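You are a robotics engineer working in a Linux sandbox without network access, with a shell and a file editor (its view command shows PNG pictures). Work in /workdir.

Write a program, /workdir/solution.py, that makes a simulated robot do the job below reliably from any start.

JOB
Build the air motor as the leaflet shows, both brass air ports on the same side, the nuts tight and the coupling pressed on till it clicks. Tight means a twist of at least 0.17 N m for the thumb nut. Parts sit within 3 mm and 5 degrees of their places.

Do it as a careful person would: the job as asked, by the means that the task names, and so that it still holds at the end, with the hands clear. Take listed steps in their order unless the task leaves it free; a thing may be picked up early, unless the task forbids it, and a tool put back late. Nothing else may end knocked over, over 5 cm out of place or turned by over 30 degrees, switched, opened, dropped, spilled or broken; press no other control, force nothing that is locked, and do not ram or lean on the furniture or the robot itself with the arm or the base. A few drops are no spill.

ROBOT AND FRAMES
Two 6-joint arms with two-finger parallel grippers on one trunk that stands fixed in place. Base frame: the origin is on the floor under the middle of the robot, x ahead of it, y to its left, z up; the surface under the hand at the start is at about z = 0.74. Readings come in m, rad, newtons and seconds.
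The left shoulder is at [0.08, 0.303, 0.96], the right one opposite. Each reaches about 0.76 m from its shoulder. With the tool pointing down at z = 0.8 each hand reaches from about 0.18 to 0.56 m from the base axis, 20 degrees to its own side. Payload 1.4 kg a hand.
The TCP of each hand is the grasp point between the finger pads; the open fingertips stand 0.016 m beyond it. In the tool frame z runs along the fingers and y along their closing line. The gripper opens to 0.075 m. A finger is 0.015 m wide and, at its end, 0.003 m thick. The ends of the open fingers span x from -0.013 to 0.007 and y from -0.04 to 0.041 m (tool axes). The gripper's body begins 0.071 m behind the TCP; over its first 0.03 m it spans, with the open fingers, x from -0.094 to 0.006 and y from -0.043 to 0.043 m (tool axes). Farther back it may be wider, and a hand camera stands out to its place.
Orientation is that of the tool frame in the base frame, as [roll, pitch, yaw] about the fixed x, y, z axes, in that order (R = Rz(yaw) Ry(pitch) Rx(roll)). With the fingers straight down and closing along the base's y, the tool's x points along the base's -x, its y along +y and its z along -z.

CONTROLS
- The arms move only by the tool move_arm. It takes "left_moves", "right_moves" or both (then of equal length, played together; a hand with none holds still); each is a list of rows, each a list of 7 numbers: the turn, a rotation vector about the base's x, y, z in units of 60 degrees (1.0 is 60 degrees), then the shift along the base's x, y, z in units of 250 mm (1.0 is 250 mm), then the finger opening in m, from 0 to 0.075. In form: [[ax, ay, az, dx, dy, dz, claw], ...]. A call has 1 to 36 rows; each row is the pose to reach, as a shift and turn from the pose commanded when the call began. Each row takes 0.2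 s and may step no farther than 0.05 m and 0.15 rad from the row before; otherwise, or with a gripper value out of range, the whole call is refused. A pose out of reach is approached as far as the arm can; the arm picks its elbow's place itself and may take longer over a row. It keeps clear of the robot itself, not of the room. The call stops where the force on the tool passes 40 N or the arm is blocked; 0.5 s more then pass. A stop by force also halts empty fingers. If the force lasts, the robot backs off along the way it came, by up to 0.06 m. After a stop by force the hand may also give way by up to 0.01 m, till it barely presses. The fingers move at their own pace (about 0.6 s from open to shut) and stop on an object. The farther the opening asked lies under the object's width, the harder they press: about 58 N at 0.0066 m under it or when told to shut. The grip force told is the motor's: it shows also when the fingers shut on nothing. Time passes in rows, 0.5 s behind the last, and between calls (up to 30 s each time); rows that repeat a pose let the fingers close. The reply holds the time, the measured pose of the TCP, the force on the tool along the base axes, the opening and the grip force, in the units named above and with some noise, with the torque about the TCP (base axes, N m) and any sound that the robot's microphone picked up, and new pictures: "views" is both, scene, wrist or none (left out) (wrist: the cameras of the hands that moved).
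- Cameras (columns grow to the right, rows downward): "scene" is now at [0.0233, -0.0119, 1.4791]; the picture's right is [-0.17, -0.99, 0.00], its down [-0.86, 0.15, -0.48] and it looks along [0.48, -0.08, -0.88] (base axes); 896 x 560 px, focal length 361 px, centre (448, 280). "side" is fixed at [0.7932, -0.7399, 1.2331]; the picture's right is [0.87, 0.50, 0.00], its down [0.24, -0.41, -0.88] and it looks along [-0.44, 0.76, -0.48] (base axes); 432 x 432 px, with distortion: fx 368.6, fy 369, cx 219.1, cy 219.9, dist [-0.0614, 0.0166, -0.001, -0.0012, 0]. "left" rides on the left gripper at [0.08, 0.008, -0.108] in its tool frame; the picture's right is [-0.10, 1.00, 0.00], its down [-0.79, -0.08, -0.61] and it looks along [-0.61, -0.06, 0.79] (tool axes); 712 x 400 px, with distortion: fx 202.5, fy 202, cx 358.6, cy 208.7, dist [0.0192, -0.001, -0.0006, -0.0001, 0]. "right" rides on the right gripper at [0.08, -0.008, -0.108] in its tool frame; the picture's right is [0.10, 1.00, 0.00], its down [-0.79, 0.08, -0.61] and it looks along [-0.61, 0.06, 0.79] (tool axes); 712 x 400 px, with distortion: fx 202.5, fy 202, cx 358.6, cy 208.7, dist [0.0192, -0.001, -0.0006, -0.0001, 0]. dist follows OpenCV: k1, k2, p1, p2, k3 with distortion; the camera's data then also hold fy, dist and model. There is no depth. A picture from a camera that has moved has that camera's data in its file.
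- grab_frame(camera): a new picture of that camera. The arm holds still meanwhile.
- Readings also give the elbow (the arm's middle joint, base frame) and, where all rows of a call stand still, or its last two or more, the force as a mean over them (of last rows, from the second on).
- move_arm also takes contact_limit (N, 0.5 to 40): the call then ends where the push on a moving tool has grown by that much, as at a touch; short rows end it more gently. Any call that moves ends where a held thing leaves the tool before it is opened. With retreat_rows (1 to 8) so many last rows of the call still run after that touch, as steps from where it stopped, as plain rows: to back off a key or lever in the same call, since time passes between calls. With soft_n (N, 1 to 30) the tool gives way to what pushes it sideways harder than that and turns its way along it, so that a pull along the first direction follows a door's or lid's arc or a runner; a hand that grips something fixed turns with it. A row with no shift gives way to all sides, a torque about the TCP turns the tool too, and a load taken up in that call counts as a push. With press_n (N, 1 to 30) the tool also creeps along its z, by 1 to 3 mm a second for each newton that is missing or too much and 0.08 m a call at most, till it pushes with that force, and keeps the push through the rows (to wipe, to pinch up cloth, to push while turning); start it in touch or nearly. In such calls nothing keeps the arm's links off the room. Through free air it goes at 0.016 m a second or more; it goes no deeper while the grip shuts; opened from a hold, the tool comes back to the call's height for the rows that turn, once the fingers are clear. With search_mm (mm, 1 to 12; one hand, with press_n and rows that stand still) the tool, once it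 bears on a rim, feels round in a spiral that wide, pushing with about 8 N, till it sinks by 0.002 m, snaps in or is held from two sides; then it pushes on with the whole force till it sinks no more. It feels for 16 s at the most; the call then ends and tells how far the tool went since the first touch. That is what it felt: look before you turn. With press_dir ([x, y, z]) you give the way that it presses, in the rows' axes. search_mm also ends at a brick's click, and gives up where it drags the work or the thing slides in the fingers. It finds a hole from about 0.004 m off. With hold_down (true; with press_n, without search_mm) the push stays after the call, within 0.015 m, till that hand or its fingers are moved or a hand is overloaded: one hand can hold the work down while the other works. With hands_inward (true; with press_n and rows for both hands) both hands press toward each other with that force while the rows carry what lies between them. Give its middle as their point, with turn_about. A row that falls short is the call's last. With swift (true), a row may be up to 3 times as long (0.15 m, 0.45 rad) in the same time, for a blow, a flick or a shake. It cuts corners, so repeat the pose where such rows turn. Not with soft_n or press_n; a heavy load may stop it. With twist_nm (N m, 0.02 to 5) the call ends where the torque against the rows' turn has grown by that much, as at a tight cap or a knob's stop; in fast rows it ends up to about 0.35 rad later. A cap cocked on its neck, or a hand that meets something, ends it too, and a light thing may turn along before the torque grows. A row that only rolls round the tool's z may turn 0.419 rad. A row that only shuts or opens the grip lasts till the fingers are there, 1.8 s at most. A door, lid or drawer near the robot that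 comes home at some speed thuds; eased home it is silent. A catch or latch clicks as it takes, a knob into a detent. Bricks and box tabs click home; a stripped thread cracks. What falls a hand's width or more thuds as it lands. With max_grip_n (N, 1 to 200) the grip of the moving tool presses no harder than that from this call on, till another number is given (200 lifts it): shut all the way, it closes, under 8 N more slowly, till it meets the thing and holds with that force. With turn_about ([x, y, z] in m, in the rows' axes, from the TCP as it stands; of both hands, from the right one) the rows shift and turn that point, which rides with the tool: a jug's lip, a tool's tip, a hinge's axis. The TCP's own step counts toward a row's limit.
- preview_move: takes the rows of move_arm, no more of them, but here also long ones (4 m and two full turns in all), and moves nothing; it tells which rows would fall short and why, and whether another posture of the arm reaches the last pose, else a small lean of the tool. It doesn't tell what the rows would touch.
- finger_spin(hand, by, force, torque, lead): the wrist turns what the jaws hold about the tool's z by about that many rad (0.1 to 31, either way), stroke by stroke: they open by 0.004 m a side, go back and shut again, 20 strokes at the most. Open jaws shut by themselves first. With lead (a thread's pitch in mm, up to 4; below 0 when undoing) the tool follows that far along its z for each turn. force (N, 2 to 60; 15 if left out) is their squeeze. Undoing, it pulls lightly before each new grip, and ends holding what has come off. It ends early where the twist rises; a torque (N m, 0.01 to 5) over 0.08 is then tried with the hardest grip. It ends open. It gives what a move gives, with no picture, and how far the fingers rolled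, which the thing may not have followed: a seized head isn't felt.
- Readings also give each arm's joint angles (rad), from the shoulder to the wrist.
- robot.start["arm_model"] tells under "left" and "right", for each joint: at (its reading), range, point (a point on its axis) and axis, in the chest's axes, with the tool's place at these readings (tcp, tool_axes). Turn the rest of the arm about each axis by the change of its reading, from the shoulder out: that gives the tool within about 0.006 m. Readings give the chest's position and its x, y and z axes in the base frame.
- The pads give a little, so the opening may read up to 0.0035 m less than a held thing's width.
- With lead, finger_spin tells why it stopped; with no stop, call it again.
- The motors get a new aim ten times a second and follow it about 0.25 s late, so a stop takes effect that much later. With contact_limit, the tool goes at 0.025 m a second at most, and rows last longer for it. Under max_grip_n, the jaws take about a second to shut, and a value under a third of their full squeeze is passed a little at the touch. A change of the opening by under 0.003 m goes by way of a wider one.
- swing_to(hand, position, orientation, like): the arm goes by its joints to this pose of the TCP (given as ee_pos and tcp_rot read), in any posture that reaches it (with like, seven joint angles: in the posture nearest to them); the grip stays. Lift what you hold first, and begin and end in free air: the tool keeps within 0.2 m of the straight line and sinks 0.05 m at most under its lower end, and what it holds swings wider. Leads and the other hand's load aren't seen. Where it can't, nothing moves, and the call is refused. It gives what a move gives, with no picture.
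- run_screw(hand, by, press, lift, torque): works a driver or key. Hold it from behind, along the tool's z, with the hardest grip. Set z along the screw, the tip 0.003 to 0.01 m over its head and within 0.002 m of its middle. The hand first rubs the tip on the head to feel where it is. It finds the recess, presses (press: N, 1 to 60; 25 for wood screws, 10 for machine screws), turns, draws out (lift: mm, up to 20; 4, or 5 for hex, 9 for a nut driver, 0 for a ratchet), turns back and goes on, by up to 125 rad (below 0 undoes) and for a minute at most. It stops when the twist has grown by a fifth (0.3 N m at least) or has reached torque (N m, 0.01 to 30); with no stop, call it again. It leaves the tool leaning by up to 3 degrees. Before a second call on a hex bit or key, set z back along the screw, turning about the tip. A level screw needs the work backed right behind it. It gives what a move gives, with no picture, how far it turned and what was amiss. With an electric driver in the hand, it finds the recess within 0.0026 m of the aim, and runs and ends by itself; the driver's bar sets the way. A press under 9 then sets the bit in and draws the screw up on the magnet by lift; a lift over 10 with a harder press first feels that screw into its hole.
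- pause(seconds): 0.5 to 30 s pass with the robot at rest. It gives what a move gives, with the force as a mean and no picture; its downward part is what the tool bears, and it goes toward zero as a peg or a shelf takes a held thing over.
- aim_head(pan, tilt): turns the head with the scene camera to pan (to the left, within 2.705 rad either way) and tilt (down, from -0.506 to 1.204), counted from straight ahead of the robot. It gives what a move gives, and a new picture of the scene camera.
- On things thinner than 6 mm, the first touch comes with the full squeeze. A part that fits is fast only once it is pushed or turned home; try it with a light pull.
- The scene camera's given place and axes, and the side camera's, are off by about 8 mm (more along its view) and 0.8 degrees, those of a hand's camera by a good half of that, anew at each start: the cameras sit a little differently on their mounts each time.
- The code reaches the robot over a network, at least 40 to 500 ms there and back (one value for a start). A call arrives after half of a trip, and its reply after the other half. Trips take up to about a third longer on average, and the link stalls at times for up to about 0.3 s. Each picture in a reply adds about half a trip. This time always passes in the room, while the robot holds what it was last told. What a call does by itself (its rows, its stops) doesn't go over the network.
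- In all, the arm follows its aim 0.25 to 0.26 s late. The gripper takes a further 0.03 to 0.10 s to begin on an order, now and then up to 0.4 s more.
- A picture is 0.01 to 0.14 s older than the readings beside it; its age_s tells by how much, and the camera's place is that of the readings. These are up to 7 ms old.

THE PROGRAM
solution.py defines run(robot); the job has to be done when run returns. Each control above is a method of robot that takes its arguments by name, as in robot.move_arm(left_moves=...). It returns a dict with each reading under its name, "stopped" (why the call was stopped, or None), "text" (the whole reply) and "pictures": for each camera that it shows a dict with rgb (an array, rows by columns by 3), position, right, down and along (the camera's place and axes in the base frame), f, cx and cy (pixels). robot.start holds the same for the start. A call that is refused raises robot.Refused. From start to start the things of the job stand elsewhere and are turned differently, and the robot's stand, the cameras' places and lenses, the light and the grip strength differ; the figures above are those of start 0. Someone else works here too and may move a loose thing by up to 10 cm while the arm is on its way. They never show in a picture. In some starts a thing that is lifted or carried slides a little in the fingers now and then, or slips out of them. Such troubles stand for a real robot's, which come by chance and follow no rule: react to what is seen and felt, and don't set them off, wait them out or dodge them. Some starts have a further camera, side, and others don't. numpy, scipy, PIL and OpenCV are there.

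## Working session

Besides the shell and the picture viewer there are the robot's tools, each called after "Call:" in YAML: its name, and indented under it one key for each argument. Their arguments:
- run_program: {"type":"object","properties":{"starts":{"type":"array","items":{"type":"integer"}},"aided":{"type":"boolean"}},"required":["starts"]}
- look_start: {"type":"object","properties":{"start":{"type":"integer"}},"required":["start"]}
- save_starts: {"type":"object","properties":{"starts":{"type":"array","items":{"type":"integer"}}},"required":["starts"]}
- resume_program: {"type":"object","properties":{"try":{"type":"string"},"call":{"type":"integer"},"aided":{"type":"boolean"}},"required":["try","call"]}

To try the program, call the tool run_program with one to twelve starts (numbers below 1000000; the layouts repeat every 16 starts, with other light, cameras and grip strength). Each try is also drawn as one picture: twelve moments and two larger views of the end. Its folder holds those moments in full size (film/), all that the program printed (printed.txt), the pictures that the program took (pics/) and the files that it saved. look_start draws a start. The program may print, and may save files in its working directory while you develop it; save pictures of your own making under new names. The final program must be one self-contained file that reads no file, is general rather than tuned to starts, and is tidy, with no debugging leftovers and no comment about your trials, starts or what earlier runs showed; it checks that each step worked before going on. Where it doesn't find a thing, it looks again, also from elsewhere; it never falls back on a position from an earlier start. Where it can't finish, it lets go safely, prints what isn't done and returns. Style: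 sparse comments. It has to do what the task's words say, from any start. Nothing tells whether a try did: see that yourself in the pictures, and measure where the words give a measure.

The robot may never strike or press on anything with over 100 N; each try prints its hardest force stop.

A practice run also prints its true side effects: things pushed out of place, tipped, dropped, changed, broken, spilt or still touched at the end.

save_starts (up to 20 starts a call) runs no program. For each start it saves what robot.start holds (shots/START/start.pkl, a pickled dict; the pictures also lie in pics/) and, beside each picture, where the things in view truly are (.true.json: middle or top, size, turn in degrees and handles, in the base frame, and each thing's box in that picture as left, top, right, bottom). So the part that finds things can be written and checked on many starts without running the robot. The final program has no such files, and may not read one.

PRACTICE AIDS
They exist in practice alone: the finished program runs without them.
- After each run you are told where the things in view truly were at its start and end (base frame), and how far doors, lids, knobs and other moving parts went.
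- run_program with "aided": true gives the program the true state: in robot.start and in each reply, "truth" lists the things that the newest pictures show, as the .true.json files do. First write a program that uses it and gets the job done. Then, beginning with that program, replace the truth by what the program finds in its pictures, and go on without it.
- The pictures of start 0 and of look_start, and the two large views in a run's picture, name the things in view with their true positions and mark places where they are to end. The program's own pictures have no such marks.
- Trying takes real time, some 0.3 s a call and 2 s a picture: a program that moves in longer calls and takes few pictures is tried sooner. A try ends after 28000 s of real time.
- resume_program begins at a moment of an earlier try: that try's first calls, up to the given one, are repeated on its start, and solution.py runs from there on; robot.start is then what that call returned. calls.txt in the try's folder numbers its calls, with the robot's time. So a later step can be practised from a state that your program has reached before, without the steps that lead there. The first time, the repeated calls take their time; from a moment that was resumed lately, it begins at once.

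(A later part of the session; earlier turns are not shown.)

```bash
cd /workdir; cat src/a_geom.py src/b_shapes.py
```

```text
"""Builds the air motor with two arms.

Every part is a small edge model. One Kalman filter holds the errors of both arms, the camera mounts
and the poses of all parts, and is corrected by fitting the models to the pictures. While one hand
sets a part in, the other hand's camera watches from the side.
"""
import cv2
import numpy as np
from scipy.spatial.transform import Rotation

MM = 1e-3
DEG = np.pi / 180
TABLE = 0.74
UP = np.array([0.0, 0.0, 1.0])
DOWN = np.diag([-1.0, 1.0, -1.0])


# ---------------------------------------------------------------- poses

def rot(v):
    return cv2.Rodrigues(np.asarray(v, float))[0]


def rotvec(R):
    return Rotation.from_matrix(R).as_rotvec()


def rx(a):
    return rot([a, 0, 0])


def ry(a):
    return rot([0, a, 0])


def rz(a):
    return rot([0, 0, a])


def pose(R=None, p=(0, 0, 0)):
    T = np.eye(4)
    T[:3, 3] = p
    if R is not None:
        T[:3, :3] = R
    return T


def inv(T):
    return pose(T[:3, :3].T, -T[:3, :3].T @ T[:3, 3])


def apply(T, P):
    return np.asarray(P) @ T[:3, :3].T + T[:3, 3]


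def shifted(T, d):
    return pose(T[:3, :3], T[:3, 3] + d)


def nudge(T, d):
    return T @ pose(rot(d[3:]), d[:3])


def twist(A, B):
    D = inv(A) @ B
    return np.r_[D[:3, 3], rotvec(D[:3, :3])]


def adjoint(T):
    A = np.zeros((6, 6))
    A[:3, :3] = A[3:, 3:] = T[:3, :3]
    A[:3, 3:] = np.cross(T[:3, 3], T[:3, :3].T).T
    return A


def norm(v):
    return np.linalg.norm(v, axis=-1)


def unit(v):
    return v / np.maximum(norm(v), 1e-12)[..., None]


def wrap(a, period=2 * np.pi):
    return (a + period / 2) % period - period / 2


def heading(T):
    return np.arctan2(T[1, 0], T[0, 0])


def lean(T):
    return np.arccos(np.clip(T[2, 2], -1, 1))


def ramp(x, lo, hi):
    return np.clip((x - lo) / (hi - lo), 0, 1)


def spread(mm, deg):
    """Standard deviations of a pose; each argument is one number or three."""
    return np.r_[np.broadcast_to(mm, 3) * MM, np.broadcast_to(deg, 3) * DEG]


# ---------------------------------------------------------------- arm kinematics

SHOULDER = {"left": np.array([0.06, 0.3, 0.96]), "right": np.array([0.06, -0.3, 0.96])}
UPPER, FORE, WRIST, HAND = 0.264, np.array([0.245, 0, 0.06]), 0.074, np.array([0.044, 0, 0.1663])
CRANK = np.arctan2(FORE[2], FORE[0])
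Q_MIN = np.array([-2.5, -1.536, CRANK + 0.12, -1.536, -1.536, -2.059])
Q_MAX = np.array([2.5, 2.059, 3.054, 1.536, 1.536, 2.059])


def chain(side, q):
    """Tool pose, and a point on and the direction of each joint axis."""
    A = rz(q[0])
    shoulder = SHOULDER[side] + 0.02 * A[:, 0]
    elbow = shoulder + A @ ry(q[1]) @ [0, 0, UPPER]
    wrist = elbow + A @ ry(q[1] + q[2] - np.pi / 2) @ FORE
    B = A @ ry(q[1] + q[2] + q[3] - np.pi)
    centre = wrist - WRIST * B[:, 2]
    R = B @ rx(q[4]) @ rz(q[5]) @ DOWN
    points = np.array([SHOULDER[side], shoulder, elbow, wrist, centre, centre])
    axes = np.array([UP, A[:, 1], A[:, 1], A[:, 1], B[:, 0], -R[:, 2]])
    return pose(R, centre + R @ HAND), points, axes


def forward(side, q):
    return chain(side, q)[0]


def jacobian(side, q):
    T, points, axes = chain(side, q)
    return np.hstack([np.cross(axes, T[:3, 3] - points) @ T[:3, :3], axes @ T[:3, :3]]).T


def joints(side, T):
    """Joint angles for a tool pose, or None if it is too far away."""
    W = T[:3, 3] - T[:3, :3] @ HAND - SHOULDER[side]
    turn = np.arctan2(W[1], W[0])
    M = rz(-turn) @ T[:3, :3] @ DOWN
    pitch = np.arctan2(M[0, 2], M[2, 2])
    r, z = np.hypot(W[0], W[1]) - 0.02 + WRIST * np.sin(pitch), W[2] + WRIST * np.cos(pitch)
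    fore = np.hypot(FORE[0], FORE[2])
    c = (r * r + z * z - UPPER ** 2 - fore ** 2) / (2 * UPPER * fore)
    if abs(c) > 1:
        return None
    bend = np.arccos(c)
    lift = np.arctan2(r, z) - np.arctan2(fore * np.sin(bend), UPPER + fore * c)
    return np.array([turn, lift, bend + CRANK, pitch + np.pi - lift - bend - CRANK,
                     -np.arcsin(np.clip(M[1, 2], -1, 1)), np.arctan2(M[1, 0], M[1, 1])])


def slack(side, T):
    """How far the nearest joint is from its end; negative if the pose is out of reach."""
    q = joints(side, T)
    return -1.0 if q is None else min((q - Q_MIN).min(), (Q_MAX - q).min())


def tool_axes(yaw, tilt=0.0):
    """Fingers down, then leaning by tilt toward the heading yaw; they close across that heading."""
    return rz(yaw) @ ry(-tilt) @ DOWN


# ---------------------------------------------------------------- edge models (sizes in mm)

def hull(discs, step=1.2):
    """Evenly spaced points and normals on the convex hull of discs (x, y, r)."""
    d = np.array(discs, float)
    a = (np.arange(721) + 0.5) * np.pi / 360
    N = np.c_[np.cos(a), np.sin(a)]
    k = (N @ d[:, :2].T + d[:, 2]).argmax(1)
    P = d[k, :2] + N * d[k, 2:]
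    s = np.r_[0, np.cumsum(norm(np.diff(P, axis=0)))]
    n = max(12, int(s[-1] / step))
    t = (np.arange(n) + 0.5) * s[-1] / n
    P, N = (np.c_[np.interp(t, s, A[:, 0]), np.interp(t, s, A[:, 1])] for A in (P, N))
    return P, unit(N)


def disc(r, x=0, y=0):
    return [(x, y, r)]


def box(x0, x1, y0, y1, r=0.2):
    return [(x, y, r) for x in (x0 + r, x1 - r) for y in (y0 + r, y1 - r)]


class Solid:
    def blocks(self, P, eye):
        """Which of the lines from the points P to the eye pass through this solid."""
        d = eye - P
        length = norm(d)
        d = d / length[:, None] + 1e-9
        a, b = (self.low - P) / d, (self.high - P) / d
        t0 = np.maximum(np.minimum(a, b).max(1), 0.8 * MM)
        t1 = np.minimum(np.maximum(a, b).min(1), length - 0.03)
        hit = t1 > t0
        if hit.any():
            t0, t1 = t0[hit, None], t1[hit, None]
            t = t0 + (t1 - t0) * np.linspace(0, 1, int((t1 - t0).max() / (1.5 * MM)) + 2)
            hit[hit] = self.inside(P[hit, None] + d[hit, None] * t[..., None]).any(1)
        return hit


class Shape(Solid):
    """Upright prisms (outline, bottom, top, edge radius) less holes, with painted rings and upright edges."""
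    CELL = 0.25
    QUADRANTS = np.array([(-1, -1), (-1, 1), (1, -1), (1, 1)])

    def __init__(self, colour, solids, holes=(), rings=(), creases=(), lumps=(), period=0.0, step=1.2):
        self.colour, self.solids, self.period = colour, solids, period
        filled = [*solids, *lumps]
        rim = np.vstack([hull(p[0])[0] for p in filled])
        self.levels = np.unique([z for p in (*filled, *holes) for z in p[1:3]])
        self.low = np.r_[rim.min(0) - 1.5, self.levels[0]] * MM
        self.high = np.r_[rim.max(0) + 1.5, self.levels[-1]] * MM
        self.height, self.radius = self.high[2], norm(rim).max() * MM
        self.middle = np.array([0, 0, np.mean(max(solids, key=lambda p: p[0][0][2])[1:3]) * MM])
        nx, ny = ((self.high - self.low)[:2] / MM / self.CELL).astype(int) + 1
        self.grid = np.zeros((len(self.levels) + 1, ny, nx), np.uint8)
        for value, group in ((1, filled), (0, holes)):
            for discs, z0, z1, _ in group:
                polygon = np.round((hull(discs, 0.3)[0] - self.low[:2] / MM) / self.CELL * 16).astype(np.int32)
                for i in np.nonzero((self.levels[:-1] >= z0) & (self.levels[1:] <= z1))[0]:
                    cv2.fillPoly(self.grid[i + 1], [polygon], value, shift=4)
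        self.core = np.array([cv2.erode(g, np.ones((3, 3), np.uint8)) for g in self.grid])
        self.blobs = [np.array([[x, y, z] for x, y in hull(p[0], 4)[0] for z in p[1:3]]) * MM for p in solids]

        # Rows: point, normals of the two faces, edge radius, kind (0 hollow, 1 proud, 2 painted).
        rows = []
        for discs, z0, z1, radius in (*solids, *holes):
            P, N = hull(discs, step)
            N = np.c_[N, np.zeros(len(P))]
            for z in (z0, z1):
                X = np.c_[P, np.full(len(P), z)]
                full = np.array([self.inside((X + 0.5 * a * N + 0.3 * b * UP) * MM, self.grid)
                                 for a, b in self.QUADRANTS]).T
                count, away = full.sum(1), -(full @ self.QUADRANTS)
                rows.append(np.c_[X * MM, N * away[:, :1], UP * away[:, 1:], (count == 1) * radius * MM,
                                  count == 1][count % 2 == 1])
        for discs, z in rings:
            rows.append([[x * MM, y * MM, z * MM, *n, 0, *UP, 0, 2] for (x, y), n in zip(*hull(discs, step))])
        for (x, y), z0, z1, a, b in creases:
            rows.append([[x * MM, y * MM, z * MM, *a, 0, *b, 0, 0.3 * MM, 1] for z in np.arange(z0 + 1, z1, 2.4)])
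        self.rims = np.vstack(rows)

    def inside(self, P, grid=None):
        grid = self.core if grid is None else grid
        ix, iy = (np.clip(((P[..., k] - self.low[k]) / (MM * self.CELL) + 0.5).astype(int), 0, grid.shape[2 - k] - 1)
                  for k in (0, 1))
        return grid[np.searchsorted(self.levels, P[..., 2] / MM), iy, ix] > 0

    def edges(self, eye):
        """Rows of point, tangent, outward normal and weight for the edges that face the eye."""
        X, A, B, radius, kind = np.split(self.rims, [3, 6, 9, 10], axis=1)
        a, b = (((eye - X) * N).sum(1, keepdims=True) for N in (A, B))
        contour = (kind == 1) & (a * b < 0)
        facing = np.where(kind == 1, (a > 0) | (b > 0), (b > 0) & ((a > 0) | (kind == 2)))
        out = unit(np.where(contour, A * np.abs(b) + B * np.abs(a), A + B))
        weight = facing * np.where(contour | (kind == 2), 1, np.where(kind == 1, 0.35, 0.15))
        rows = [np.hstack([X + radius * (out - A - B), np.cross(A, B), out, weight, X + 0.1 * MM * out])]
        for discs, z0, z1, _ in self.solids:
            d = np.array(discs, float)
            e = eye[:2] / MM - d[:, :2]
            if (norm(e) < d[:, 2] + 2).any():
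                continue
            z = np.linspace(z0 + 1, z1 - 1, max(2, round((z1 - z0) / 1.7)))
            for sign in (-1, 1):
                angle = np.arctan2(e[:, 1], e[:, 0]) + sign * np.arccos(d[:, 2] / norm(e))
                k = (sign * wrap(angle - angle[0])).argmax() if len(d) == 1 else self.outermost(d, angle, eye)
                n = np.array([np.cos(angle[k]), np.sin(angle[k]), 0])
                Q = (np.r_[d[k, :2], 0] + d[k, 2] * n + np.outer(z, UP)) * MM
                real = self.inside(Q - 0.4 * MM * n, self.grid) & ~self.inside(Q + 0.5 * MM * n, self.grid)
                rows.append(np.c_[Q, np.tile(np.r_[UP, n], (len(z), 1)), real, Q + 0.1 * MM * n])
        rows = np.vstack(rows)
        return rows[rows[:, 9] > 0]

    @staticmethod
    def outermost(discs, angle, eye):
        N = np.c_[np.cos(angle), np.sin(angle)]
        return (N @ discs[:, :2].T + discs[:, 2] - (N @ eye[:2] / MM)[:, None]).max(1).argmin()


class Gripper(Solid):
    """The hand in its tool frame. Finger points are (x, distance from the pad's plane, z)."""
    INNER = np.array(FINGER_INNER) * MM
    OUTER = np.array(FINGER_OUTER) * MM
    colour, period, middle, radius = None, 2 * np.pi, np.zeros(3), 0.17
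    low, high = np.array([-0.097, -0.07, -0.17]), np.array([0.012, 0.07, 0.018])

    def __init__(self):
        self.gap = 0.075

    def inside(self, P):
        x, y, z = P[..., 0], np.abs(P[..., 1]) - self.gap / 2, P[..., 2]
        back = np.interp(-z, -self.INNER[1:, 2], self.INNER[1:, 0])
        front, thick = (np.interp(-z, -self.OUTER[:, 2], self.OUTER[:, k]) for k in (0, 1))
        finger = (z < 0.017) & (x > back - MM) & (x < front + MM) & (y > -0.8 * MM) & (y < thick + MM)
        body = (z < -0.056) & (y < np.maximum(0.029, 0.047 - self.gap / 2)) & ((z > -0.105) | (y < 0.035 - self.gap / 2))
        return finger | body

    def edges(self, eye):
        rows = []
        for sign in (-1, 1):
            for line, out in ((self.INNER, -1), (self.OUTER, 1), (np.array([self.INNER[0], self.OUTER[0]]), 0)):
                line = line * [1, sign, 1] + [0, sign * self.gap / 2, 0]
                normal = np.array([0, sign * out, 1 - abs(out)])
                if out < 0 and sign * eye[1] > self.gap / 2 - 0.006:
                    continue
                for a, b in zip(line, line[1:]):
                    for t in np.linspace(0.15, 0.85, int(np.clip(norm(b - a) / (1.5 * MM), 2, 10))):
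                        p = a + t * (b - a)
                        if p[2] > (-0.045 if out > 0 else -0.022):
                            rows.append([*p, *unit(b - a), *normal, 1 if out else 3, *p])
        return np.array(rows)
```

```bash
cd /workdir; cat src/c_vision.py src/d_filter.py src/e_scene.py
```

```text
# ---------------------------------------------------------------- pictures

HUES = {"green": (-128, 30, 0.12), "yellow": (-78, 20, 0.22), "orange": (-40, 20, 0.2),
        "red": (-3, 20, 0.2), "blue": (127, 28, 0.36)}


class View:
    """One picture, taken by the camera frame `camera`."""

    def __init__(self, picture, camera):
        self.camera, self.rgb = camera, picture["rgb"]
        self.f = np.array([picture["f"], picture.get("fy", picture["f"])])
        self.c = np.array([picture["cx"], picture["cy"]]) - 0.5
        self.k = np.array(picture.get("dist", np.zeros(5)), float)
        self.size = np.array(self.rgb.shape[1::-1])
        ycc = cv2.cvtColor(self.rgb, cv2.COLOR_RGB2YCrCb).astype(np.float32) * np.float32([1, 1.3, 1.3])
        self.image = cv2.GaussianBlur(ycc, (0, 0), 0.5)
        self.maps = {}

    def pixels(self, C):
        p = np.clip(C[..., :2] / np.maximum(C[..., 2:], 1e-3), -3, 3)
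        x, y = p[..., 0], p[..., 1]
        r = x * x + y * y
        k1, k2, p1, p2, _ = self.k
        g = 1 + k1 * r + k2 * r * r
        return self.c + self.f * np.stack([x * g + 2 * p1 * x * y + p2 * (r + 2 * x * x),
                                           y * g + p1 * (r + 2 * y * y) + 2 * p2 * x * y], -1)

    def project(self, P):
        return self.pixels(apply(inv(self.camera.pose()), P))

    def within(self, uv, border=3):
        return (uv > border).all(-1) & (uv < self.size - 1 - border).all(-1)

    def on_plane(self, uv, z):
        """Where the rays of these pixels meet the level z."""
        uv = np.asarray(uv, float)
        ray = np.concatenate([(uv - self.c) / self.f, np.ones(uv.shape[:-1] + (1,))], -1)
        for _ in range(4):
            ray[..., :2] += (uv - self.pixels(ray)) / self.f
        T = self.camera.pose()
        ray = ray @ T[:3, :3].T
        return T[:3, 3] + ray * ((z - T[2, 3]) / np.minimum(ray[..., 2:], -1e-3))

    def sample(self, image, uv, how=cv2.INTER_LINEAR):
        uv = np.atleast_2d(uv).astype(np.float32)
        return cv2.remap(image, uv[..., 0], uv[..., 1], how, borderMode=cv2.BORDER_REPLICATE)

    def colour(self, name):
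        """How much each pixel looks like that material, judged against the bench's own colour."""
        if not self.maps:
            log = np.log(cv2.GaussianBlur(self.rgb.astype(np.float32), (0, 0), 0.6) + 10)
            tone = np.dstack([log[..., 0] - log[..., 1], log[..., 2] - log[..., 1], log[..., 1]])
            uv = np.mgrid[4:self.size[0]:6, 4:self.size[1]:6].reshape(2, -1).T
            P, t = self.on_plane(uv, TABLE), tone[uv[:, 1], uv[:, 0]]
            t = t[(P[:, 0] > 0.2) & (P[:, 0] < 0.75) & (np.abs(P[:, 1]) < 0.55) & (t[:, 2] > np.log(60))]
            t = t[(t[:, 1] - t[:, 0] < 0.6) & (t[:, 1] - t[:, 0] > np.quantile(t[:, 1] - t[:, 0], 0.7) - 0.08)] \
                if len(t) > 50 else t
            bench = np.median(t, 0) if len(t) > 50 else np.array([-0.1, 0.14, np.log(140)])
            a, b, light = np.moveaxis(tone - bench.astype(np.float32), 2, 0)
            self.tone = a, b, light
            hue, strength = np.degrees(np.arctan2(b + 0.13, a - 0.1)), np.hypot(b + 0.13, a - 0.1)
            for key, (middle, width, least) in HUES.items():
                self.maps[key] = (ramp(np.abs(wrap(hue - middle, 360)), width * 1.2, width * 0.7)
                                  * ramp(strength, least * 0.7, least * 1.3))
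            plain = ramp(sum(self.maps.values()), 0.6, 0.1)
            grey = ramp(a - b, 0.06, 0.15) * plain
            self.maps["dark"] = ramp(light, -0.55, -0.85) * plain
            self.maps["white"] = grey * ramp(light, 0.08, 0.25)
            self.maps["metal"] = grey * (1 - self.maps["dark"]) * (1 - 0.7 * self.maps["white"])
        return self.maps[name].astype(np.float32)

    def responses(self):
        """Edge strength for eight directions of the edge's normal, blurred for the coarse search."""
        if not hasattr(self, "oriented"):
            image = cv2.GaussianBlur(self.image, (0, 0), 0.7)
            gx, gy = cv2.Sobel(image, -1, 1, 0, scale=1 / 8), cv2.Sobel(image, -1, 0, 1, scale=1 / 8)
            xx, xy, yy = ((u * v) @ np.ones(3, np.float32) for u, v in ((gx, gx), (gx, gy), (gy, gy)))
            maps = []
            for a in np.arange(8) * np.pi / 4:
                m = np.maximum(np.float32(np.cos(a)) * (xx - yy) + np.float32(2 * np.sin(a)) * xy, 0) / (xx + yy + 9)
                m = m * m
                maps.append(cv2.GaussianBlur(m - 0.5 * cv2.blur(m, (13, 13)), (0, 0), 0.9))
            self.oriented = np.pad(np.array(maps), ((0, 0), (PAD, PAD), (PAD, PAD)))
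        return self.oriented

    def edges_near(self, uv, normal, sigma):
        """Offset along the normal, and strength, of the likeliest edge at each point."""
        reach = np.ceil(2.5 * sigma + 1)
        t = np.arange(-reach - 0.5, reach + 0.51, 0.5)
        line, along = uv[:, None] + normal[:, None] * t[:, None], (normal[:, ::-1] * [1, -1])[:, None]
        profile = sum(self.sample(self.image, line + k * along, cv2.INTER_CUBIC) for k in (-0.8, 0, 0.8)) / 3
        g = norm(profile[:, 2:] - profile[:, :-2])
        t, mid = t[2:-2], g[:, 1:-1]
        score = ((mid >= g[:, :-2]) & (mid > g[:, 2:])) * np.sqrt(mid) * np.exp(-0.5 * (t / sigma) ** 2)
        k, i = score.argmax(1), np.arange(len(uv))
        a, b, c = g[i, k], g[i, k + 1], g[i, k + 2]
        offset = t[k] + np.clip(0.25 * (a - c) / np.minimum(a - 2 * b + c, -1e-6), -0.3, 0.3)
        return offset, np.where(score.max(1) > 0, b, 0)


PAD = 64


class Outline:
    """The visible edge points of some bodies in one view, in the frame of the first body."""

    def __init__(self, view, bodies, others, where=None):
        self.view, self.bodies = view, bodies
        camera, root = view.camera.pose(), bodies[0].pose()
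        move = np.eye(4) if where is None else where @ inv(root)
        root = move @ root
        placed = [(b, move @ b.pose() if b in bodies else b.pose()) for b in dict.fromkeys([*bodies, *others])]
        rows, self.total = [], 1e-9
        for body, T in placed[:len(bodies)]:
            e = body.shape.edges(apply(inv(T), camera[:3, 3]))
            if not isinstance(body.shape, Gripper):
                e = e[~body.shape.blocks(e[:, 10:], apply(inv(T), camera[:3, 3]))]
            self.total += e[:, 9].sum()
            C = apply(inv(camera) @ T, e[:, :3])
            e = e[(C[:, 2] > 0.02) & view.within(view.pixels(C))]
            for other, U in placed:
                if other is not body and len(e) and not isinstance(body.shape, Gripper):
                    e = e[~other.shape.blocks(apply(inv(U) @ T, e[:, 10:]), apply(inv(U), camera[:3, 3]))]
            M = inv(root) @ T
            rows.append(np.c_[apply(M, e[:, :3]), e[:, 3:6] @ M[:3, :3].T, e[:, 6:9] @ M[:3, :3].T, e[:, 9]])
        self.P, self.tangent, self.out, weight = np.split(np.vstack(rows), [3, 6, 9], axis=1)
        self.weight = weight[:, 0]
        self.seen = self.weight.sum() / self.total
        self.rel = inv(camera) @ root
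        self.blobs = [(b.shape.colour, apply(inv(root) @ T, blob)) for b, T in placed[:len(bodies)]
                      if b.shape.colour for blob in b.shape.blobs]

    def linear(self, rel):
        """Pixels, edge normals, their change with the body's pose, and weights."""
        C = apply(rel, self.P)
        uv = self.view.pixels(C)
        D = (self.view.pixels(C[:, None] + 1e-5 * rel[:3, :3].T) - uv[:, None]) / 1e-5
        t = np.einsum("nji,nj->ni", D, self.tangent)
        normal = unit(t[:, ::-1] * [1, -1])
        g = np.einsum("nji,ni->nj", D, normal)
        sign = np.where((g * self.out).sum(1) < 0, -1, 1)[:, None]
        weight = self.weight * np.minimum(1, norm(t) * 0.8 * MM) * self.view.within(uv)
        return uv, normal * sign, np.c_[g, np.cross(self.P, g)] * sign, weight

    def measure(self, rel, sigma):
        """Information matrix and vector on the pose at rel, and the share of edges found there."""
        uv, normal, J, weight = self.linear(rel)
        offset, strength = self.view.edges_near(uv, normal, sigma)
        clear = strength ** 2 / (strength ** 2 + 20)
        share = (weight * clear / (1 + (offset / 0.9) ** 4)).sum() / (weight.sum() + 1e-9)
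        w = weight * clear / (1 + (offset / (0.6 * sigma)) ** 2) ** 1.5 / 0.8 ** 2
        # Blur makes a thing look a little fatter or thinner; that unknown is taken out.
        J = np.c_[J, self.weight >= 1]
        H, b = J.T @ (J * w[:, None]), J.T @ (w * offset)
        k = H[:6, 6] / (H[6, 6] + 1 / 0.2 ** 2)
        return H[:6, :6] - np.outer(k, H[6, :6]), b[:6] - k * b[6], share

    def settle(self, rel, prior, sigmas):
        """The best pose near rel, given the inverse covariance around the expected pose."""
        for sigma in sigmas:
            H, b, share = self.measure(rel, sigma)
            rel = nudge(rel, np.linalg.solve(H + prior, b - prior @ twist(self.rel, rel)))
        return rel, share

    def tint(self, rel, reach=0):
        """How well the bodies' colours fill their outlines, for each shift up to reach pixels."""
        score, total = np.zeros((2 * reach + 1, 2 * reach + 1), np.float32), 1e-9
        for colour in {c for c, _ in self.blobs}:
            polygons = [self.view.pixels(apply(rel, blob)) for c, blob in self.blobs if c == colour]
            uv = np.vstack(polygons)
            lo = np.clip(uv.min(0) - 6, 0, self.view.size - 2).astype(int)
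            hi = np.clip(uv.max(0) + 7, lo + 1, self.view.size).astype(int)
            mask = np.zeros((hi - lo)[::-1], np.uint8)
            for p in polygons:
                cv2.fillConvexPoly(mask, cv2.convexHull(np.round((p - lo) * 8).astype(np.int32)), 1, shift=3)
            ring = cv2.dilate(mask, np.ones((9, 9), np.uint8)) - cv2.dilate(mask, np.ones((3, 3), np.uint8))
            kernel = mask / (mask.sum() + 1.0) - 0.7 * ring / (ring.sum() + 1.0)
            area = np.pad(self.view.colour(colour), reach)[lo[1]:hi[1] + 2 * reach, lo[0]:hi[0] + 2 * reach]
            score += cv2.matchTemplate(area, kernel.astype(np.float32), cv2.TM_CCORR) * np.float32(mask.sum())
            total += mask.sum()
        return score / total

    def search(self, cov, keep=3):
        """Likely poses within the covariance, as (score, pose), by sliding the outline over the picture."""
        uv, normal, J, weight = self.linear(self.rel)
        centre = np.average(self.P, 0, weight + 1e-9)
        at = self.view.pixels(apply(self.rel, centre))
        G = np.array([self.view.pixels(apply(nudge(self.rel, d), centre)) - at for d in np.eye(6) * 1e-5]).T / 1e-5
        S = G @ cov @ G.T + 0.3 * np.eye(2)
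        K = cov @ G.T @ np.linalg.inv(S)
        root = np.linalg.cholesky(cov - K @ G @ cov + 1e-12 * np.eye(6))
        size, ways = np.linalg.eigh((J @ root).T @ (J @ root * weight[:, None]) / (weight.sum() + 1e-9))
        steps = [np.linspace(-2, 2, 2 * n + 1) * (n > 0)
                 for n in np.minimum(np.sqrt(np.maximum(size, 0)) * 2 / 1.6, [0, 0, 0, 1, 2, 5]).astype(int)]
        trials = np.array(np.meshgrid(*steps)).reshape(6, -1).T
        trials = trials[np.argsort(norm(trials))[:45]]
        reach = int(np.clip(3 * np.sqrt(np.linalg.eigvalsh(S)[1]), 2, PAD - 1))
        shifts = np.moveaxis(np.mgrid[-reach:reach + 1, -reach:reach + 1][::-1], 0, 2)
        ground = 0.5 * self.tint(self.rel, reach) - 0.012 * np.einsum("...i,ij,...j", shifts, np.linalg.inv(S), shifts)
        pick = np.searchsorted(np.cumsum(weight), (np.arange(110) + 0.5) / 110 * weight.sum())
        pick = np.minimum(pick, len(weight) - 1)
        ways_of = np.round(np.arctan2(normal[pick, 1], normal[pick, 0]) / (np.pi / 8)).astype(int) % 8
        maps, found = self.view.responses(), []
        for trial in trials:
            d = root @ ways @ trial
            p = self.view.pixels(apply(nudge(self.rel, d), self.P[pick]))
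            p = np.round(np.clip(p, 0, self.view.size - 1)).astype(int) + PAD - reach
            score = sum(maps[k, y:y + 2 * reach + 1, x:x + 2 * reach + 1] for k, (x, y) in zip(ways_of, p))
            score = 1.6 * score / len(pick) + ground - 0.008 * trial @ trial
            i = np.unravel_index(score.argmax(), score.shape)
            found.append((score[i], d, shifts[i]))
        best = []
        for score, d, shift in sorted(found, key=lambda f: -f[0])[:keep]:
            move = K @ shift
            for _ in range(2):
                move += K @ (at + shift - self.view.pixels(apply(nudge(self.rel, d + move), centre)))
            best.append((score, nudge(self.rel, d + move)))
        return best


# ---------------------------------------------------------------- the filter

class Filter:
    """Covariance P over all unknowns; x is the correction that is not yet taken into them."""

    def __init__(self):
        self.x, self.P, self.frames = np.zeros(0), np.zeros((0, 0)), []

    def add(self, frame, sd):
        n = len(self.x)
        self.x = np.pad(self.x, (0, len(sd)))
        self.P = np.pad(self.P, (0, len(sd)))
        self.P[n:, n:] = np.diag(np.square(sd))
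        self.frames.append(frame)
        return slice(n, n + len(sd))

    def solve(self, terms):
        """Sets x from terms (A, H, z) with H A x = z, and returns the covariance that would follow."""
        if not terms:
            self.x[:] = 0
            return self.P
        A, z = np.vstack([t[0] for t in terms]), np.concatenate([t[2] for t in terms])
        HA = np.vstack([t[1] @ t[0] for t in terms])
        gain = self.P @ A.T @ np.linalg.inv(np.eye(len(z)) + HA @ self.P @ A.T)
        self.x = gain @ z
        P = self.P - gain @ HA @ self.P
        return (P + P.T) / 2

    def commit(self, terms):
        self.P = self.solve(terms)
        for frame in self.frames:
            frame.commit()
        self.x[:] = 0

    def between(self, a, b):
        """Pose of b in a's frame, and its change with the unknowns."""
        rel = inv(a.pose()) @ b.pose()
        return rel, b.jacobian() - adjoint(inv(rel)) @ a.jacobian()

    def constrain(self, a, b, error, sd):
        """Takes in that error(pose of b in a's frame) is zero, to within sd."""
        rel, A = self.between(a, b)
        e = np.atleast_1d(error(rel))
        D = np.array([np.atleast_1d(error(nudge(rel, d))) - e for d in np.eye(6) * 1e-6]).T / 1e-6
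        H = np.diag(1 / np.square(np.broadcast_to(sd, e.shape)))
        self.commit([(D @ A, H, -H @ e)])


class Frame:
    """An uncertain pose relative to a parent frame."""

    def __init__(self, filt, parent, rel, sd, shape=None, name=""):
        self.filter, self.parent, self.rel, self.shape, self.name = filt, parent, rel, shape, name
        self.i = filt.add(self, sd)

    def local(self):
        return nudge(self.rel, self.filter.x[self.i])

    def commit(self):
        self.rel = self.local()

    def pose(self):
        return self.local() if self.parent is None else self.parent.pose() @ self.local()

    def jacobian(self):
        J = np.zeros((6, len(self.filter.x)))
        if self.parent is not None:
            J = adjoint(inv(self.local())) @ self.parent.jacobian()
        J[:, self.i] += np.eye(6)
        return J

    def loosen(self, sd, axes=None):
        """Adds uncertainty, given in the body's own axes or in those of the world pose `axes`."""
        A = np.eye(6) if axes is None else adjoint(inv(self.pose()) @ axes)
        self.filter.P[self.i, self.i] += A @ np.diag(np.square(sd)) @ A.T

    def reset(self, parent, rel, sd):
        self.parent, self.rel = parent, rel
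        self.filter.P[self.i] = self.filter.P[:, self.i] = 0
        self.loosen(sd)

    def attach(self, parent):
        """Hands the frame to another parent without moving it."""
        rel, A = self.filter.between(parent, self)
        P = self.filter.P
        P[self.i] = A @ P
        P[:, self.i] = P @ A.T
        self.parent, self.rel = parent, rel


def rigid(T):
    u, _, v = np.linalg.svd(T[:3, :3])
    return pose(u @ v, T[:3, 3])


def told_pose(picture):
    return rigid(pose(np.array([picture[k] for k in ("right", "down", "along")]).T, picture["position"]))


def read_pose(reply, side):
    return pose(Rotation.from_euler("xyz", reply[side + "_tcp_rot"]).as_matrix(), reply[side + "_ee_pos"])


class ToolFrame:
    """Where a hand truly is: its reading, plus joint errors that are fixed, sag with load or wander."""
    FIXED = np.array([1.5, 1.5, 1.5, 2, 2, 2]) * DEG
    SAG = np.array([1.0, 1.0, 0.5]) * DEG
    WANDER = np.array([0.5, 0.5, 0.5, 0.5, 0.5, 0.5]) * DEG
    MOUNT = spread(2, 1)

    def __init__(self, filt, side, reply):
        self.filter, self.side, self.shape, self.name = filt, side, Gripper(), side
        sd = np.r_[self.FIXED, self.SAG, self.WANDER, self.MOUNT]
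        self.i, self.errors, self.q = filt.add(self, sd), np.zeros(len(sd)), None
        self.read(reply)

    def read(self, reply):
        self.reading, self.shape.gap = read_pose(reply, self.side), reply[self.side + "_finger_gap"]
        q = joints(self.side, self.reading)
        if q is None:
            return
        if self.q is not None:
            stay = np.exp(-np.abs(q - self.q) / 0.5 - np.abs(q - self.q).max() / 3)
            i, P = np.arange(9, 15) + self.i.start, self.filter.P
            self.errors[9:15] *= stay
            P[i] *= stay[:, None]
            P[:, i] *= stay
            P[i, i] += (1 - stay ** 2) * self.WANDER ** 2
        self.q = q

    def design(self, q):
        T, points, axes = chain(self.side, q)
        hand = apply(T, [-0.04, 0, -0.11])
        sag = np.zeros((6, 3))
        sag[1, 0] = np.cross(0.3 * points[2] + 0.4 * points[3] + 0.3 * hand - points[1], -UP) @ axes[1] / 0.3
        sag[2, 1] = np.cross(0.5 * points[3] + 0.4 * hand - 0.9 * points[2], -UP) @ axes[2] / 0.25
        sag[3, 2], sag[4, 2] = (np.cross(hand - points[k], -UP) @ axes[k] / 0.1 for k in (3, 4))
        return np.hstack([np.eye(6), sag, np.eye(6)])

    def true_pose(self, q):
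        e = self.errors + self.filter.x[self.i]
        return nudge(forward(self.side, q + self.design(q) @ e[:15]), e[15:])

    def pose(self):
        key = self.q.tobytes() + (self.errors + self.filter.x[self.i]).tobytes()
        if key != getattr(self, "key", None):
            self.key, self.cached = key, self.true_pose(self.q)
        return self.cached

    def jacobian(self):
        J = np.zeros((6, len(self.filter.x)))
        J[:, self.i] = np.hstack([jacobian(self.side, self.q) @ self.design(self.q), np.eye(6)])
        return J

    def commit(self):
        self.errors += self.filter.x[self.i]


def term(filt, outline, rel, sigma):
    """What one outline, fitted at rel, says about the filter's unknowns."""
    now, A = filt.between(outline.view.camera, outline.bodies[0])
    H, b, _ = outline.measure(rel, sigma)
    soft = np.linalg.inv(np.eye(6) + H @ np.diag(spread(0.06, 0.1) ** 2))
    return A, soft @ H, soft @ (b + H @ (twist(now, rel) + A @ filt.x))


def locate(filt, P, view, bodies, others, turns=(0,)):
    """Finds bodies (moving as the first does) in a view: (score, share of edges, outline, pose) or None."""
    root = bodies[0]
    _, A = filt.between(view.camera, root)
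    cov = A @ P @ A.T + np.diag(spread(0.15, 0.15) ** 2)
    prior, found = np.linalg.inv(cov), []
    for turn in turns:
        outline = Outline(view, bodies, others, root.pose() @ pose(rz(turn)))
        if outline.linear(outline.rel)[3].sum() > 12 if len(outline.P) else False:
            found += [(score, outline, rel) for score, rel in outline.search(cov, 3 if len(turns) == 1 else 1)]
    best = None
    for _, outline, rel in sorted(found, key=lambda f: -f[0])[:4]:
        rel, share = outline.settle(rel, prior, (2, 1.6, 1.3, 1))
        d = twist(outline.rel, rel)
        tint = outline.tint(rel)[0, 0]
        score = share + 0.5 * tint - 0.008 * d @ prior @ d
        if best is None or score > best[0]:
            best = (score, share, outline, rel, tint, d @ prior @ d)
    return best
```

```bash
cd /workdir; cat dev/common.py dev/parts_dim.py dev/slam0.py dev/exlib.py
```

```text
import sys,pickle,json,glob,time
import numpy as np
np.set_printoptions(precision=3,suppress=True,linewidth=170)
FINGER_INNER=[(6,0,16),(-5.8,0.1,15.8),(-23.9,0.3,-6),(-49.3,2.3,-35),(-70,3,-58)]
FINGER_OUTER=[(6,2.9,16),(7.2,7,-12.2),(8.8,18.4,-43.6),(7,27,-58)]
for f in('a_geom','b_shapes','c_vision','d_filter'): exec(compile(open(f'/workdir/src/{f}.py').read(),f,'exec'))
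exec(open('/workdir/dev/parts_dim.py').read())
def draw(v,outs,s=2,box=None):
    im=cv2.resize(v.rgb[...,::-1],None,fx=s,fy=s,interpolation=cv2.INTER_CUBIC)
    for o,rel in outs:
        for p,w in zip(v.pixels(apply(rel,o.P)),o.weight): cv2.circle(im,tuple(np.round(((p+0.5)*s-0.5)*16).astype(int).tolist()),8*(s>3)+4,(0,0,255) if w>=1 else (0,255,255),-1,cv2.LINE_AA,4)
    return im if box is None else im[box[1]*s:box[3]*s,box[0]*s:box[2]*s]
def truth(r):
    T={}
    for t in r['truth']: T.setdefault(t['name'].split()[-1],[]).append(t)
    return T
def handeye(h):
    s=1 if h=='left' else -1
    M=np.array([[-0.0975*s,-0.7866,-0.6097,0.08],[0.9952,-0.077*s,-0.0597*s,0.008*s],[0,-0.6126,0.7904,-0.1066],[0,0,0,1]]); return rigid(M)
DIM=dict(R=27,r=8,a=32,bh=14,pock=13.3,pd=8,thru=6.5,stud=3,sx=32,bore=20,ecc=2,sh=3.5,
 stub=7.5,rtop=47,rr=18,shaft=5,sw=2.2,si=7,ph=6,nh=13,ns=7,nb=3.2,nr=12,cr=11,ch=24,ct=8,br=13,red0=7.5,red1=11.5,bb=5.2,vw=5.5,vt=1.5,
 kx=25,ky=85,kz=16,lx=22,ly=80,lz=6,mx=11,my=70,mz=18,rho=0.8,ppd=8,ppock=13.3,psh=3.5)
def build(name,D):
    g=type('G',(),D); lemon=[(0,0,g.R),(g.a,0,g.r),(-g.a,0,g.r)]; rho=g.rho
    if name=='base': return Shape('metal',[(lemon,0,g.bh,rho)]+[(disc(g.stud,x),g.bh,82,0.8) for x in(-g.sx,g.sx)],[(disc(g.pock),g.bh-g.pd,g.bh,0.5),(disc(g.thru),0,g.bh-g.pd,0.3)],lumps=[(box(-5,5,-30,-26),2,12,0)],period=2*np.pi)
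    if name=='cylinder': return Shape('green',[(lemon,0,40,rho)],[(disc(g.bore,0,g.ecc),0,40,0.5)]+[(disc(g.sh,x),0,40,0.5) for x in(-g.sx,g.sx)],lumps=[(box(-6,6,-30,-26),15,25,0)],period=2*np.pi)
    if name=='plate': return Shape('dark',[(lemon,0,14,rho)],[(disc(g.ppock),14-g.ppd,14,0.5),(disc(g.ph),0,14-g.ppd,0.3)]+[(disc(g.psh,x),0,14,0.5) for x in(-g.sx,g.sx)],period=np.pi)
    if name=='rotor':
        sl=[box(g.si,20,-g.sw,g.sw),box(-20,-g.si,-g.sw,g.sw),box(-g.sw,g.sw,g.si,20),box(-g.sw,g.sw,-20,-g.si)]
        e=np.sqrt(g.rr**2-g.sw**2); ln=[]
        for u in([1,0],[0,1],[-1,0],[0,-1]):
            u=np.array(u); v=np.array([-u[1],u[0]])
            for sg in(-1,1): ln.append((e*u+sg*g.sw*v,g.stub,g.rtop,u,-sg*v))
        return Shape('metal',[(disc(g.shaft),0,g.stub,0.8),(disc(g.rr),g.stub,g.rtop,0.5),(disc(g.shaft),g.rtop,77,1)],[(b,g.stub,g.rtop,0.3) for b in sl],creases=ln,period=np.pi/2)
    if name=='nut': return Shape('yellow',[(disc(g.ns),0,g.nh,0.5),(disc(g.nr),g.nh,26,rho)],[(disc(g.nb),0,26,0.5)])
    if name=='coupling': return Shape('blue',[(disc(g.cr),0,g.ch,rho),(disc(g.ct),g.ch,32,rho)])
    if name=='bearing': return Shape('red',[(disc(g.br),0,8,0.6)],[(disc(g.bb),0,8,0.6)],rings=[(disc(g.red0),8),(disc(g.red1),8)])
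    if name=='vane': return Shape('orange',[(box(-g.vw,g.vw,-g.vt,g.vt,0.4),0,39,0.4)],period=np.pi)
    if name=='brack': return Shape('white',[(box(-g.kx,g.kx,-g.ky,g.ky,0.5),0,g.kz,0.5)],step=3,period=np.pi)
    if name=='vrack': return Shape('white',[(box(-g.lx,g.lx,-g.ly,g.ly,0.5),0,g.lz,0.5),(box(-g.mx,g.mx,-g.my,g.my,0.5),g.lz,g.mz,0.3)],step=3,period=np.pi)
NAMES='base cylinder plate rotor nut coupling bearing vane brack vrack'.split()
exec(open('/workdir/dev/common.py').read()); exec(compile(open('/workdir/src/e_scene.py').read(),'e','exec'))
if len(glob.glob('/workdir/dev/dim.json')): DIM.update(json.load(open('/workdir/dev/dim.json')))
S={n:build(n,DIM) for n in NAMES}
def replay(path,verbose=True):
    L=pickle.load(open(path,'rb')); st=L[0]; F=Filter(); T=truth(st); B=[]
    tools={h:ToolFrame(F,h,st) for h in SHOULDER}; cams={h:Frame(F,tools[h],handeye(h),spread(4,0.4)) for h in SHOULDER}
    for n in NAMES[:8]:
        for t in T.get(n,[]):
            B.append(Frame(F,None,pose(rz(t['yaw']*DEG),[*t['centre'][:2],t['foot_top_z'][0]]),spread([0.3,0.3,0.05 if n not in('bearing','vane') else 0.3],[0.05,0.05,0.3 if S[n].period else 0.01] if n!='vane' else [1.5,1,1]),S[n],n))
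    v=np.mean([t['centre'] for t in T['vane']],0); a=rz(T['vane'][0]['yaw']*DEG)
    racks=[Frame(F,None,pose(a,[*v[:2],0.74]),spread([1,1,0.05],[0.05,0.05,0.1]),S['vrack'],'vrack'),Frame(F,None,pose(a,np.r_[v[:2],0.74]+a@[0.005,0.365,0]),spread([1,30,0.05],[0.05,0.05,0.1]),S['brack'],'brack')]
    allb=B+racks[:1]+list(tools.values()); out=[]
    for h in SHOULDER:
        v=View(st['pictures'][h],cams[h]); r=locate(F,F.P,v,[tools[h]],[]); F.commit([term(F,r[2],r[3],1)])
    for i,l in enumerate(L):
        if l['kind']=='move':
            for h in tools: tools[h].read(l)
        if l['kind']!='pic': continue
        h=list(l['pictures'])[0]; v=View(l['pictures'][h],cams[h]); t0=time.time(); before=cams[h].pose()
        cand=[]
        for b in B:
            o=Outline(v,[b],allb)
            if len(o.P)>5: cand.append((o.linear(o.rel)[3].sum()*o.seen*{'metal':0.4,'orange':0.3}.get(b.shape.colour,1),b))
        terms=[]; P=F.P; got=[]; msg=''
        for w,b in sorted(cand,key=lambda c:-c[0])[:7]:
            r=locate(F,P,v,[b],allb)
            if r is None: continue
            msg+=' %s %.2f/%.2f/%.0f'%(b.name[:3],r[1],r[4],r[5])
            if r[0]>0.55: terms.append(term(F,r[2],r[3],1)); P=F.solve(terms); got.append(b)
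            else: msg+='!'
        outs=[Outline(v,[b],allb) for b in got]
        for sig in (1.3,1,1):
            terms=[term(F,o,F.between(cams[h],o.bodies[0])[0],sig) for o in outs]; F.solve(terms)
        F.commit(terms); after=cams[h].pose()
        if verbose: print(i,h[0],'%.1fs'%(time.time()-t0),np.round(twist(before,after)*[1e3,1e3,1e3,57.3,57.3,57.3],1),msg)
        cv2.imwrite(f'w/f{i}.png',draw(v,[(o,F.between(cams[h],o.bodies[0])[0]) for o in outs]))
        out.append(dict(i=i,h=h,q=tools[h].q.copy(),gap=tools[h].shape.gap,cam=after,told=told_pose(l['pictures'][h]),pic=l['pictures'][h],got=[B.index(b) for b in got],terms=[(o.bodies[0].name,B.index(o.bodies[0]),F.between(cams[h],o.bodies[0])[0],t[1]) for o,t in zip(outs,terms)]))
    for h in tools: print(h,np.round(tools[h].errors[:15]/DEG,2),tools[h].errors[15:]*[1e3,1e3,1e3,57,57,57],twist(handeye(h),cams[h].rel)*[1e3,1e3,1e3,57,57,57])
    return dict(views=out,bodies=[(b.name,b.pose()) for b in B+racks],he={h:cams[h].rel for h in cams},truth=T)
if __name__=='__main__':
    for p in sys.argv[1:]:
        pickle.dump(replay(f'runs/{p}/log.pkl'),open(f'w/slam_{p}.pkl','wb'))
import numpy as np, pickle, time, os
from scipy.spatial.transform import Rotation as Rot
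np.set_printoptions(precision=4,suppress=True,linewidth=170)
LOG=[]
IDX=[0,1,3,4,5,6]
def rpy(r): return Rot.from_euler('xyz',r).as_matrix()
def Rz(a): c,s=np.cos(a),np.sin(a); return np.array([[c,-s,0],[s,c,0],[0,0,1]])
def Ry(a): c,s=np.cos(a),np.sin(a); return np.array([[c,0,s],[0,1,0],[-s,0,c]])
def Rx(a): c,s=np.cos(a),np.sin(a); return np.array([[1,0,0],[0,c,-s],[0,s,c]])
DOWN=np.diag([-1.,1,-1])
def tool(yaw,tilt=0): return Rz(np.radians(yaw))@Ry(-np.radians(tilt))@DOWN
LO=np.array([-2.5,-1.536,0.035,-1.536,-1.536,-2.059]); HI=np.array([2.5,2.059,3.054,1.536,1.536,2.059])
SH={'left':np.array([0.06,0.3,0.96]),'right':np.array([0.06,-0.3,0.96])}
FA=np.hypot(0.245,0.06); FB=np.arctan2(0.06,0.245)
def fk(h,q):
    A=Rz(q[0]); p=SH[h]+A@[0.02,0,0]; B=A@Ry(q[1]); p=p+B@[0,0,0.264]
    B=B@Ry(q[2]-np.pi/2); p=p+B@[0.245,0,0.06]; B=B@Ry(q[3]-np.pi/2); p=p+B@[0,0,-0.074]
    R=B@Rx(q[4])@Rz(q[5])@DOWN
    return p+R@[0.044,0,0.1663],R
def ik(h,p,R):
    W=p-R@[0.044,0,0.1663]-SH[h]; q0=np.arctan2(W[1],W[0]); M=Rz(-q0)@R@DOWN
    s=np.arctan2(M[0,2],M[2,2]); q4=-np.arcsin(np.clip(M[1,2],-1,1)); q5=np.arctan2(M[1,0],M[1,1])
    r=np.hypot(W[0],W[1])-0.02+0.074*np.sin(s); z=W[2]+0.074*np.cos(s)
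    c=(r*r+z*z-0.264**2-FA**2)/(2*0.264*FA)
    if abs(c)>1: return None
    e=np.arccos(c); q1=np.arctan2(r,z)-np.arctan2(FA*np.sin(e),0.264+FA*np.cos(e)); q2=e+FB
    return np.array([q0,q1,q2,s+np.pi-q1-q2,q4,q5])
def margin(q): return -1 if q is None else min((q-LO).min(),(HI-q).min(),q[2]-FB-0.1)
def myq(h,r):
    q=np.array(r[h+'_joint angles'])[IDX].copy(); q[4]-=np.pi/2
    if h=='left': q[0]*=-1
    else: q[4]*=-1; q[5]*=-1
    return q
def keep(kind,r,**kw):
    d={k:v for k,v in r.items()}
    d['kind']=kind; d.update(kw); LOG.append(d); return r
def dump(name='log.pkl'):
    pickle.dump(LOG,open(name,'wb'))
def cloud(g):
    P=[]
    for t in np.linspace(0,1,10):
        for x in np.linspace(-0.008-0.06*t,0.007,5):
            for y in (g/2,g/2+0.003+0.024*t):
                P+=[[x,y,0.016-0.087*t],[x,-y,0.016-0.087*t]]
    P+=[[x,y,z] for x in np.linspace(-0.094,0.006,6) for y in np.linspace(-0.05,0.05,6) for z in (-0.071,-0.1)]
    P+=[[0.08+a,b,-0.112+c] for a in(-0.018,0.018) for b in(-0.025,0,0.025) for c in(-0.018,0.018)]
    return np.array(P)
def clear(p,R,g,obs):
    P=cloud(g)@R.T+p; d=P[:,2].min()-0.74
    for x,y,r,z in obs:
        d=min(d,np.maximum(np.hypot(P[:,0]-x,P[:,1]-y)-r,P[:,2]-z).min())
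    return d
class Arm:
    def __init__(s,robot,h):
        s.r=robot; s.h=h; st=robot.start
        s.p=np.array(st[h+'_ee_pos']); s.R=rpy(st[h+'_tcp_rot']); s.g=0.075; s.last=st; s.quiet=False
    def play(s,poses,g=None,views='none',**kw):
        g=s.g if g is None else g
        while poses:
            part,poses=poses[:36],poses[36:]
            rows=[[float(x) for x in np.r_[Rot.from_matrix(R@s.R.T).as_rotvec()/np.radians(60),(p-s.p)/0.25,g]] for p,R in part]
            a={s.h+'_moves':rows}; a.update(kw)
            if not poses and views!='none': a['views']=views
            t=time.time(); r=s.r.move_arm(**a)
            s.p,s.R=part[-1]; s.g=g; s.last=r
            keep('move',r,hand=s.h,cp=s.p.copy(),cR=s.R.copy(),wall=time.time()-t)
            if r['stopped']: break
        e=np.array(r[s.h+'_ee_pos'])-s.p; er=Rot.from_matrix(rpy(r[s.h+'_tcp_rot'])@s.R.T).as_rotvec()
        extra=[l for l in r['text'].split('\n') if not l.startswith(('left_','right_','clock','chest','head','left joints','right joints'))]
        if not s.quiet or extra: print('%6.1f %s cmd %s err mm %s deg %s F %s gap %.4f %s %s'%(r['clock'],s.h[0],np.round(s.p,4),np.round(e*1000,1),np.round(np.degrees(er),1),r[s.h+'_wrist_force'],r[s.h+'_finger_gap'],r['stopped'],extra))
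        return r
    def line(s,p=None,R=None,g=None,step=0.04,astep=0.14,hold=0,**kw):
        p=s.p if p is None else np.array(p,float); R=s.R if R is None else R
        rv=Rot.from_matrix(R@s.R.T).as_rotvec(); d=p-s.p
        n=max(1,int(np.ceil(max(np.linalg.norm(d)/step,np.linalg.norm(rv)/astep))))
        P=[(s.p+d*(i+1)/n,Rot.from_rotvec(rv*(i+1)/n).as_matrix()@s.R) for i in range(n)]
        return s.play(P+[P[-1]]*hold,g,**kw)
    def raised(s,p,R,z):
        q=ik(s.h,p,R); p=p.copy(); u=np.r_[(p-SH[s.h])[:2],0]; u/=np.linalg.norm(u); path=[]
        while (cloud(0.075)@R.T+p)[:,2].min()<z:
            p=p+[0,0,0.015]
            k=0
            while margin(ik(s.h,p,R))<0.03 and k<8: p=p-u*0.005; k+=1
            path.append((p,R))
        return path
    def travel(s,p,R,g=None,z=0.85,hold=1,**kw):
        p=np.array(p,float); up=s.raised(s.p,s.R,z); dn=s.raised(p,R,z)[::-1]+[(p,R)]
        qa=ik(s.h,*(up[-1] if up else (s.p,s.R))); qb=ik(s.h,*dn[0]); n=1
        while True:
            P=[fk(s.h,qa+(qb-qa)*i/n) for i in range(n+1)]
            if all(np.linalg.norm(a[0]-b[0])<0.04 and Rot.from_matrix(a[1]@b[1].T).magnitude()<0.14 for a,b in zip(P,P[1:])): break
            n+=1
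        return s.play(up+P[1:]+dn[1:]+[(p,R)]*hold,g,**kw)
    def pic(s,tag='',cam=None):
        t=time.time(); r=s.r.grab_frame(camera=cam or s.h); keep('pic',r,hand=s.h,tag=tag,wall=time.time()-t,state=s.last); return r
def truth(r):
    T={}
    for t in r['truth']: T.setdefault(t['name'].split()[-1],[]).append(t)
    return T
```

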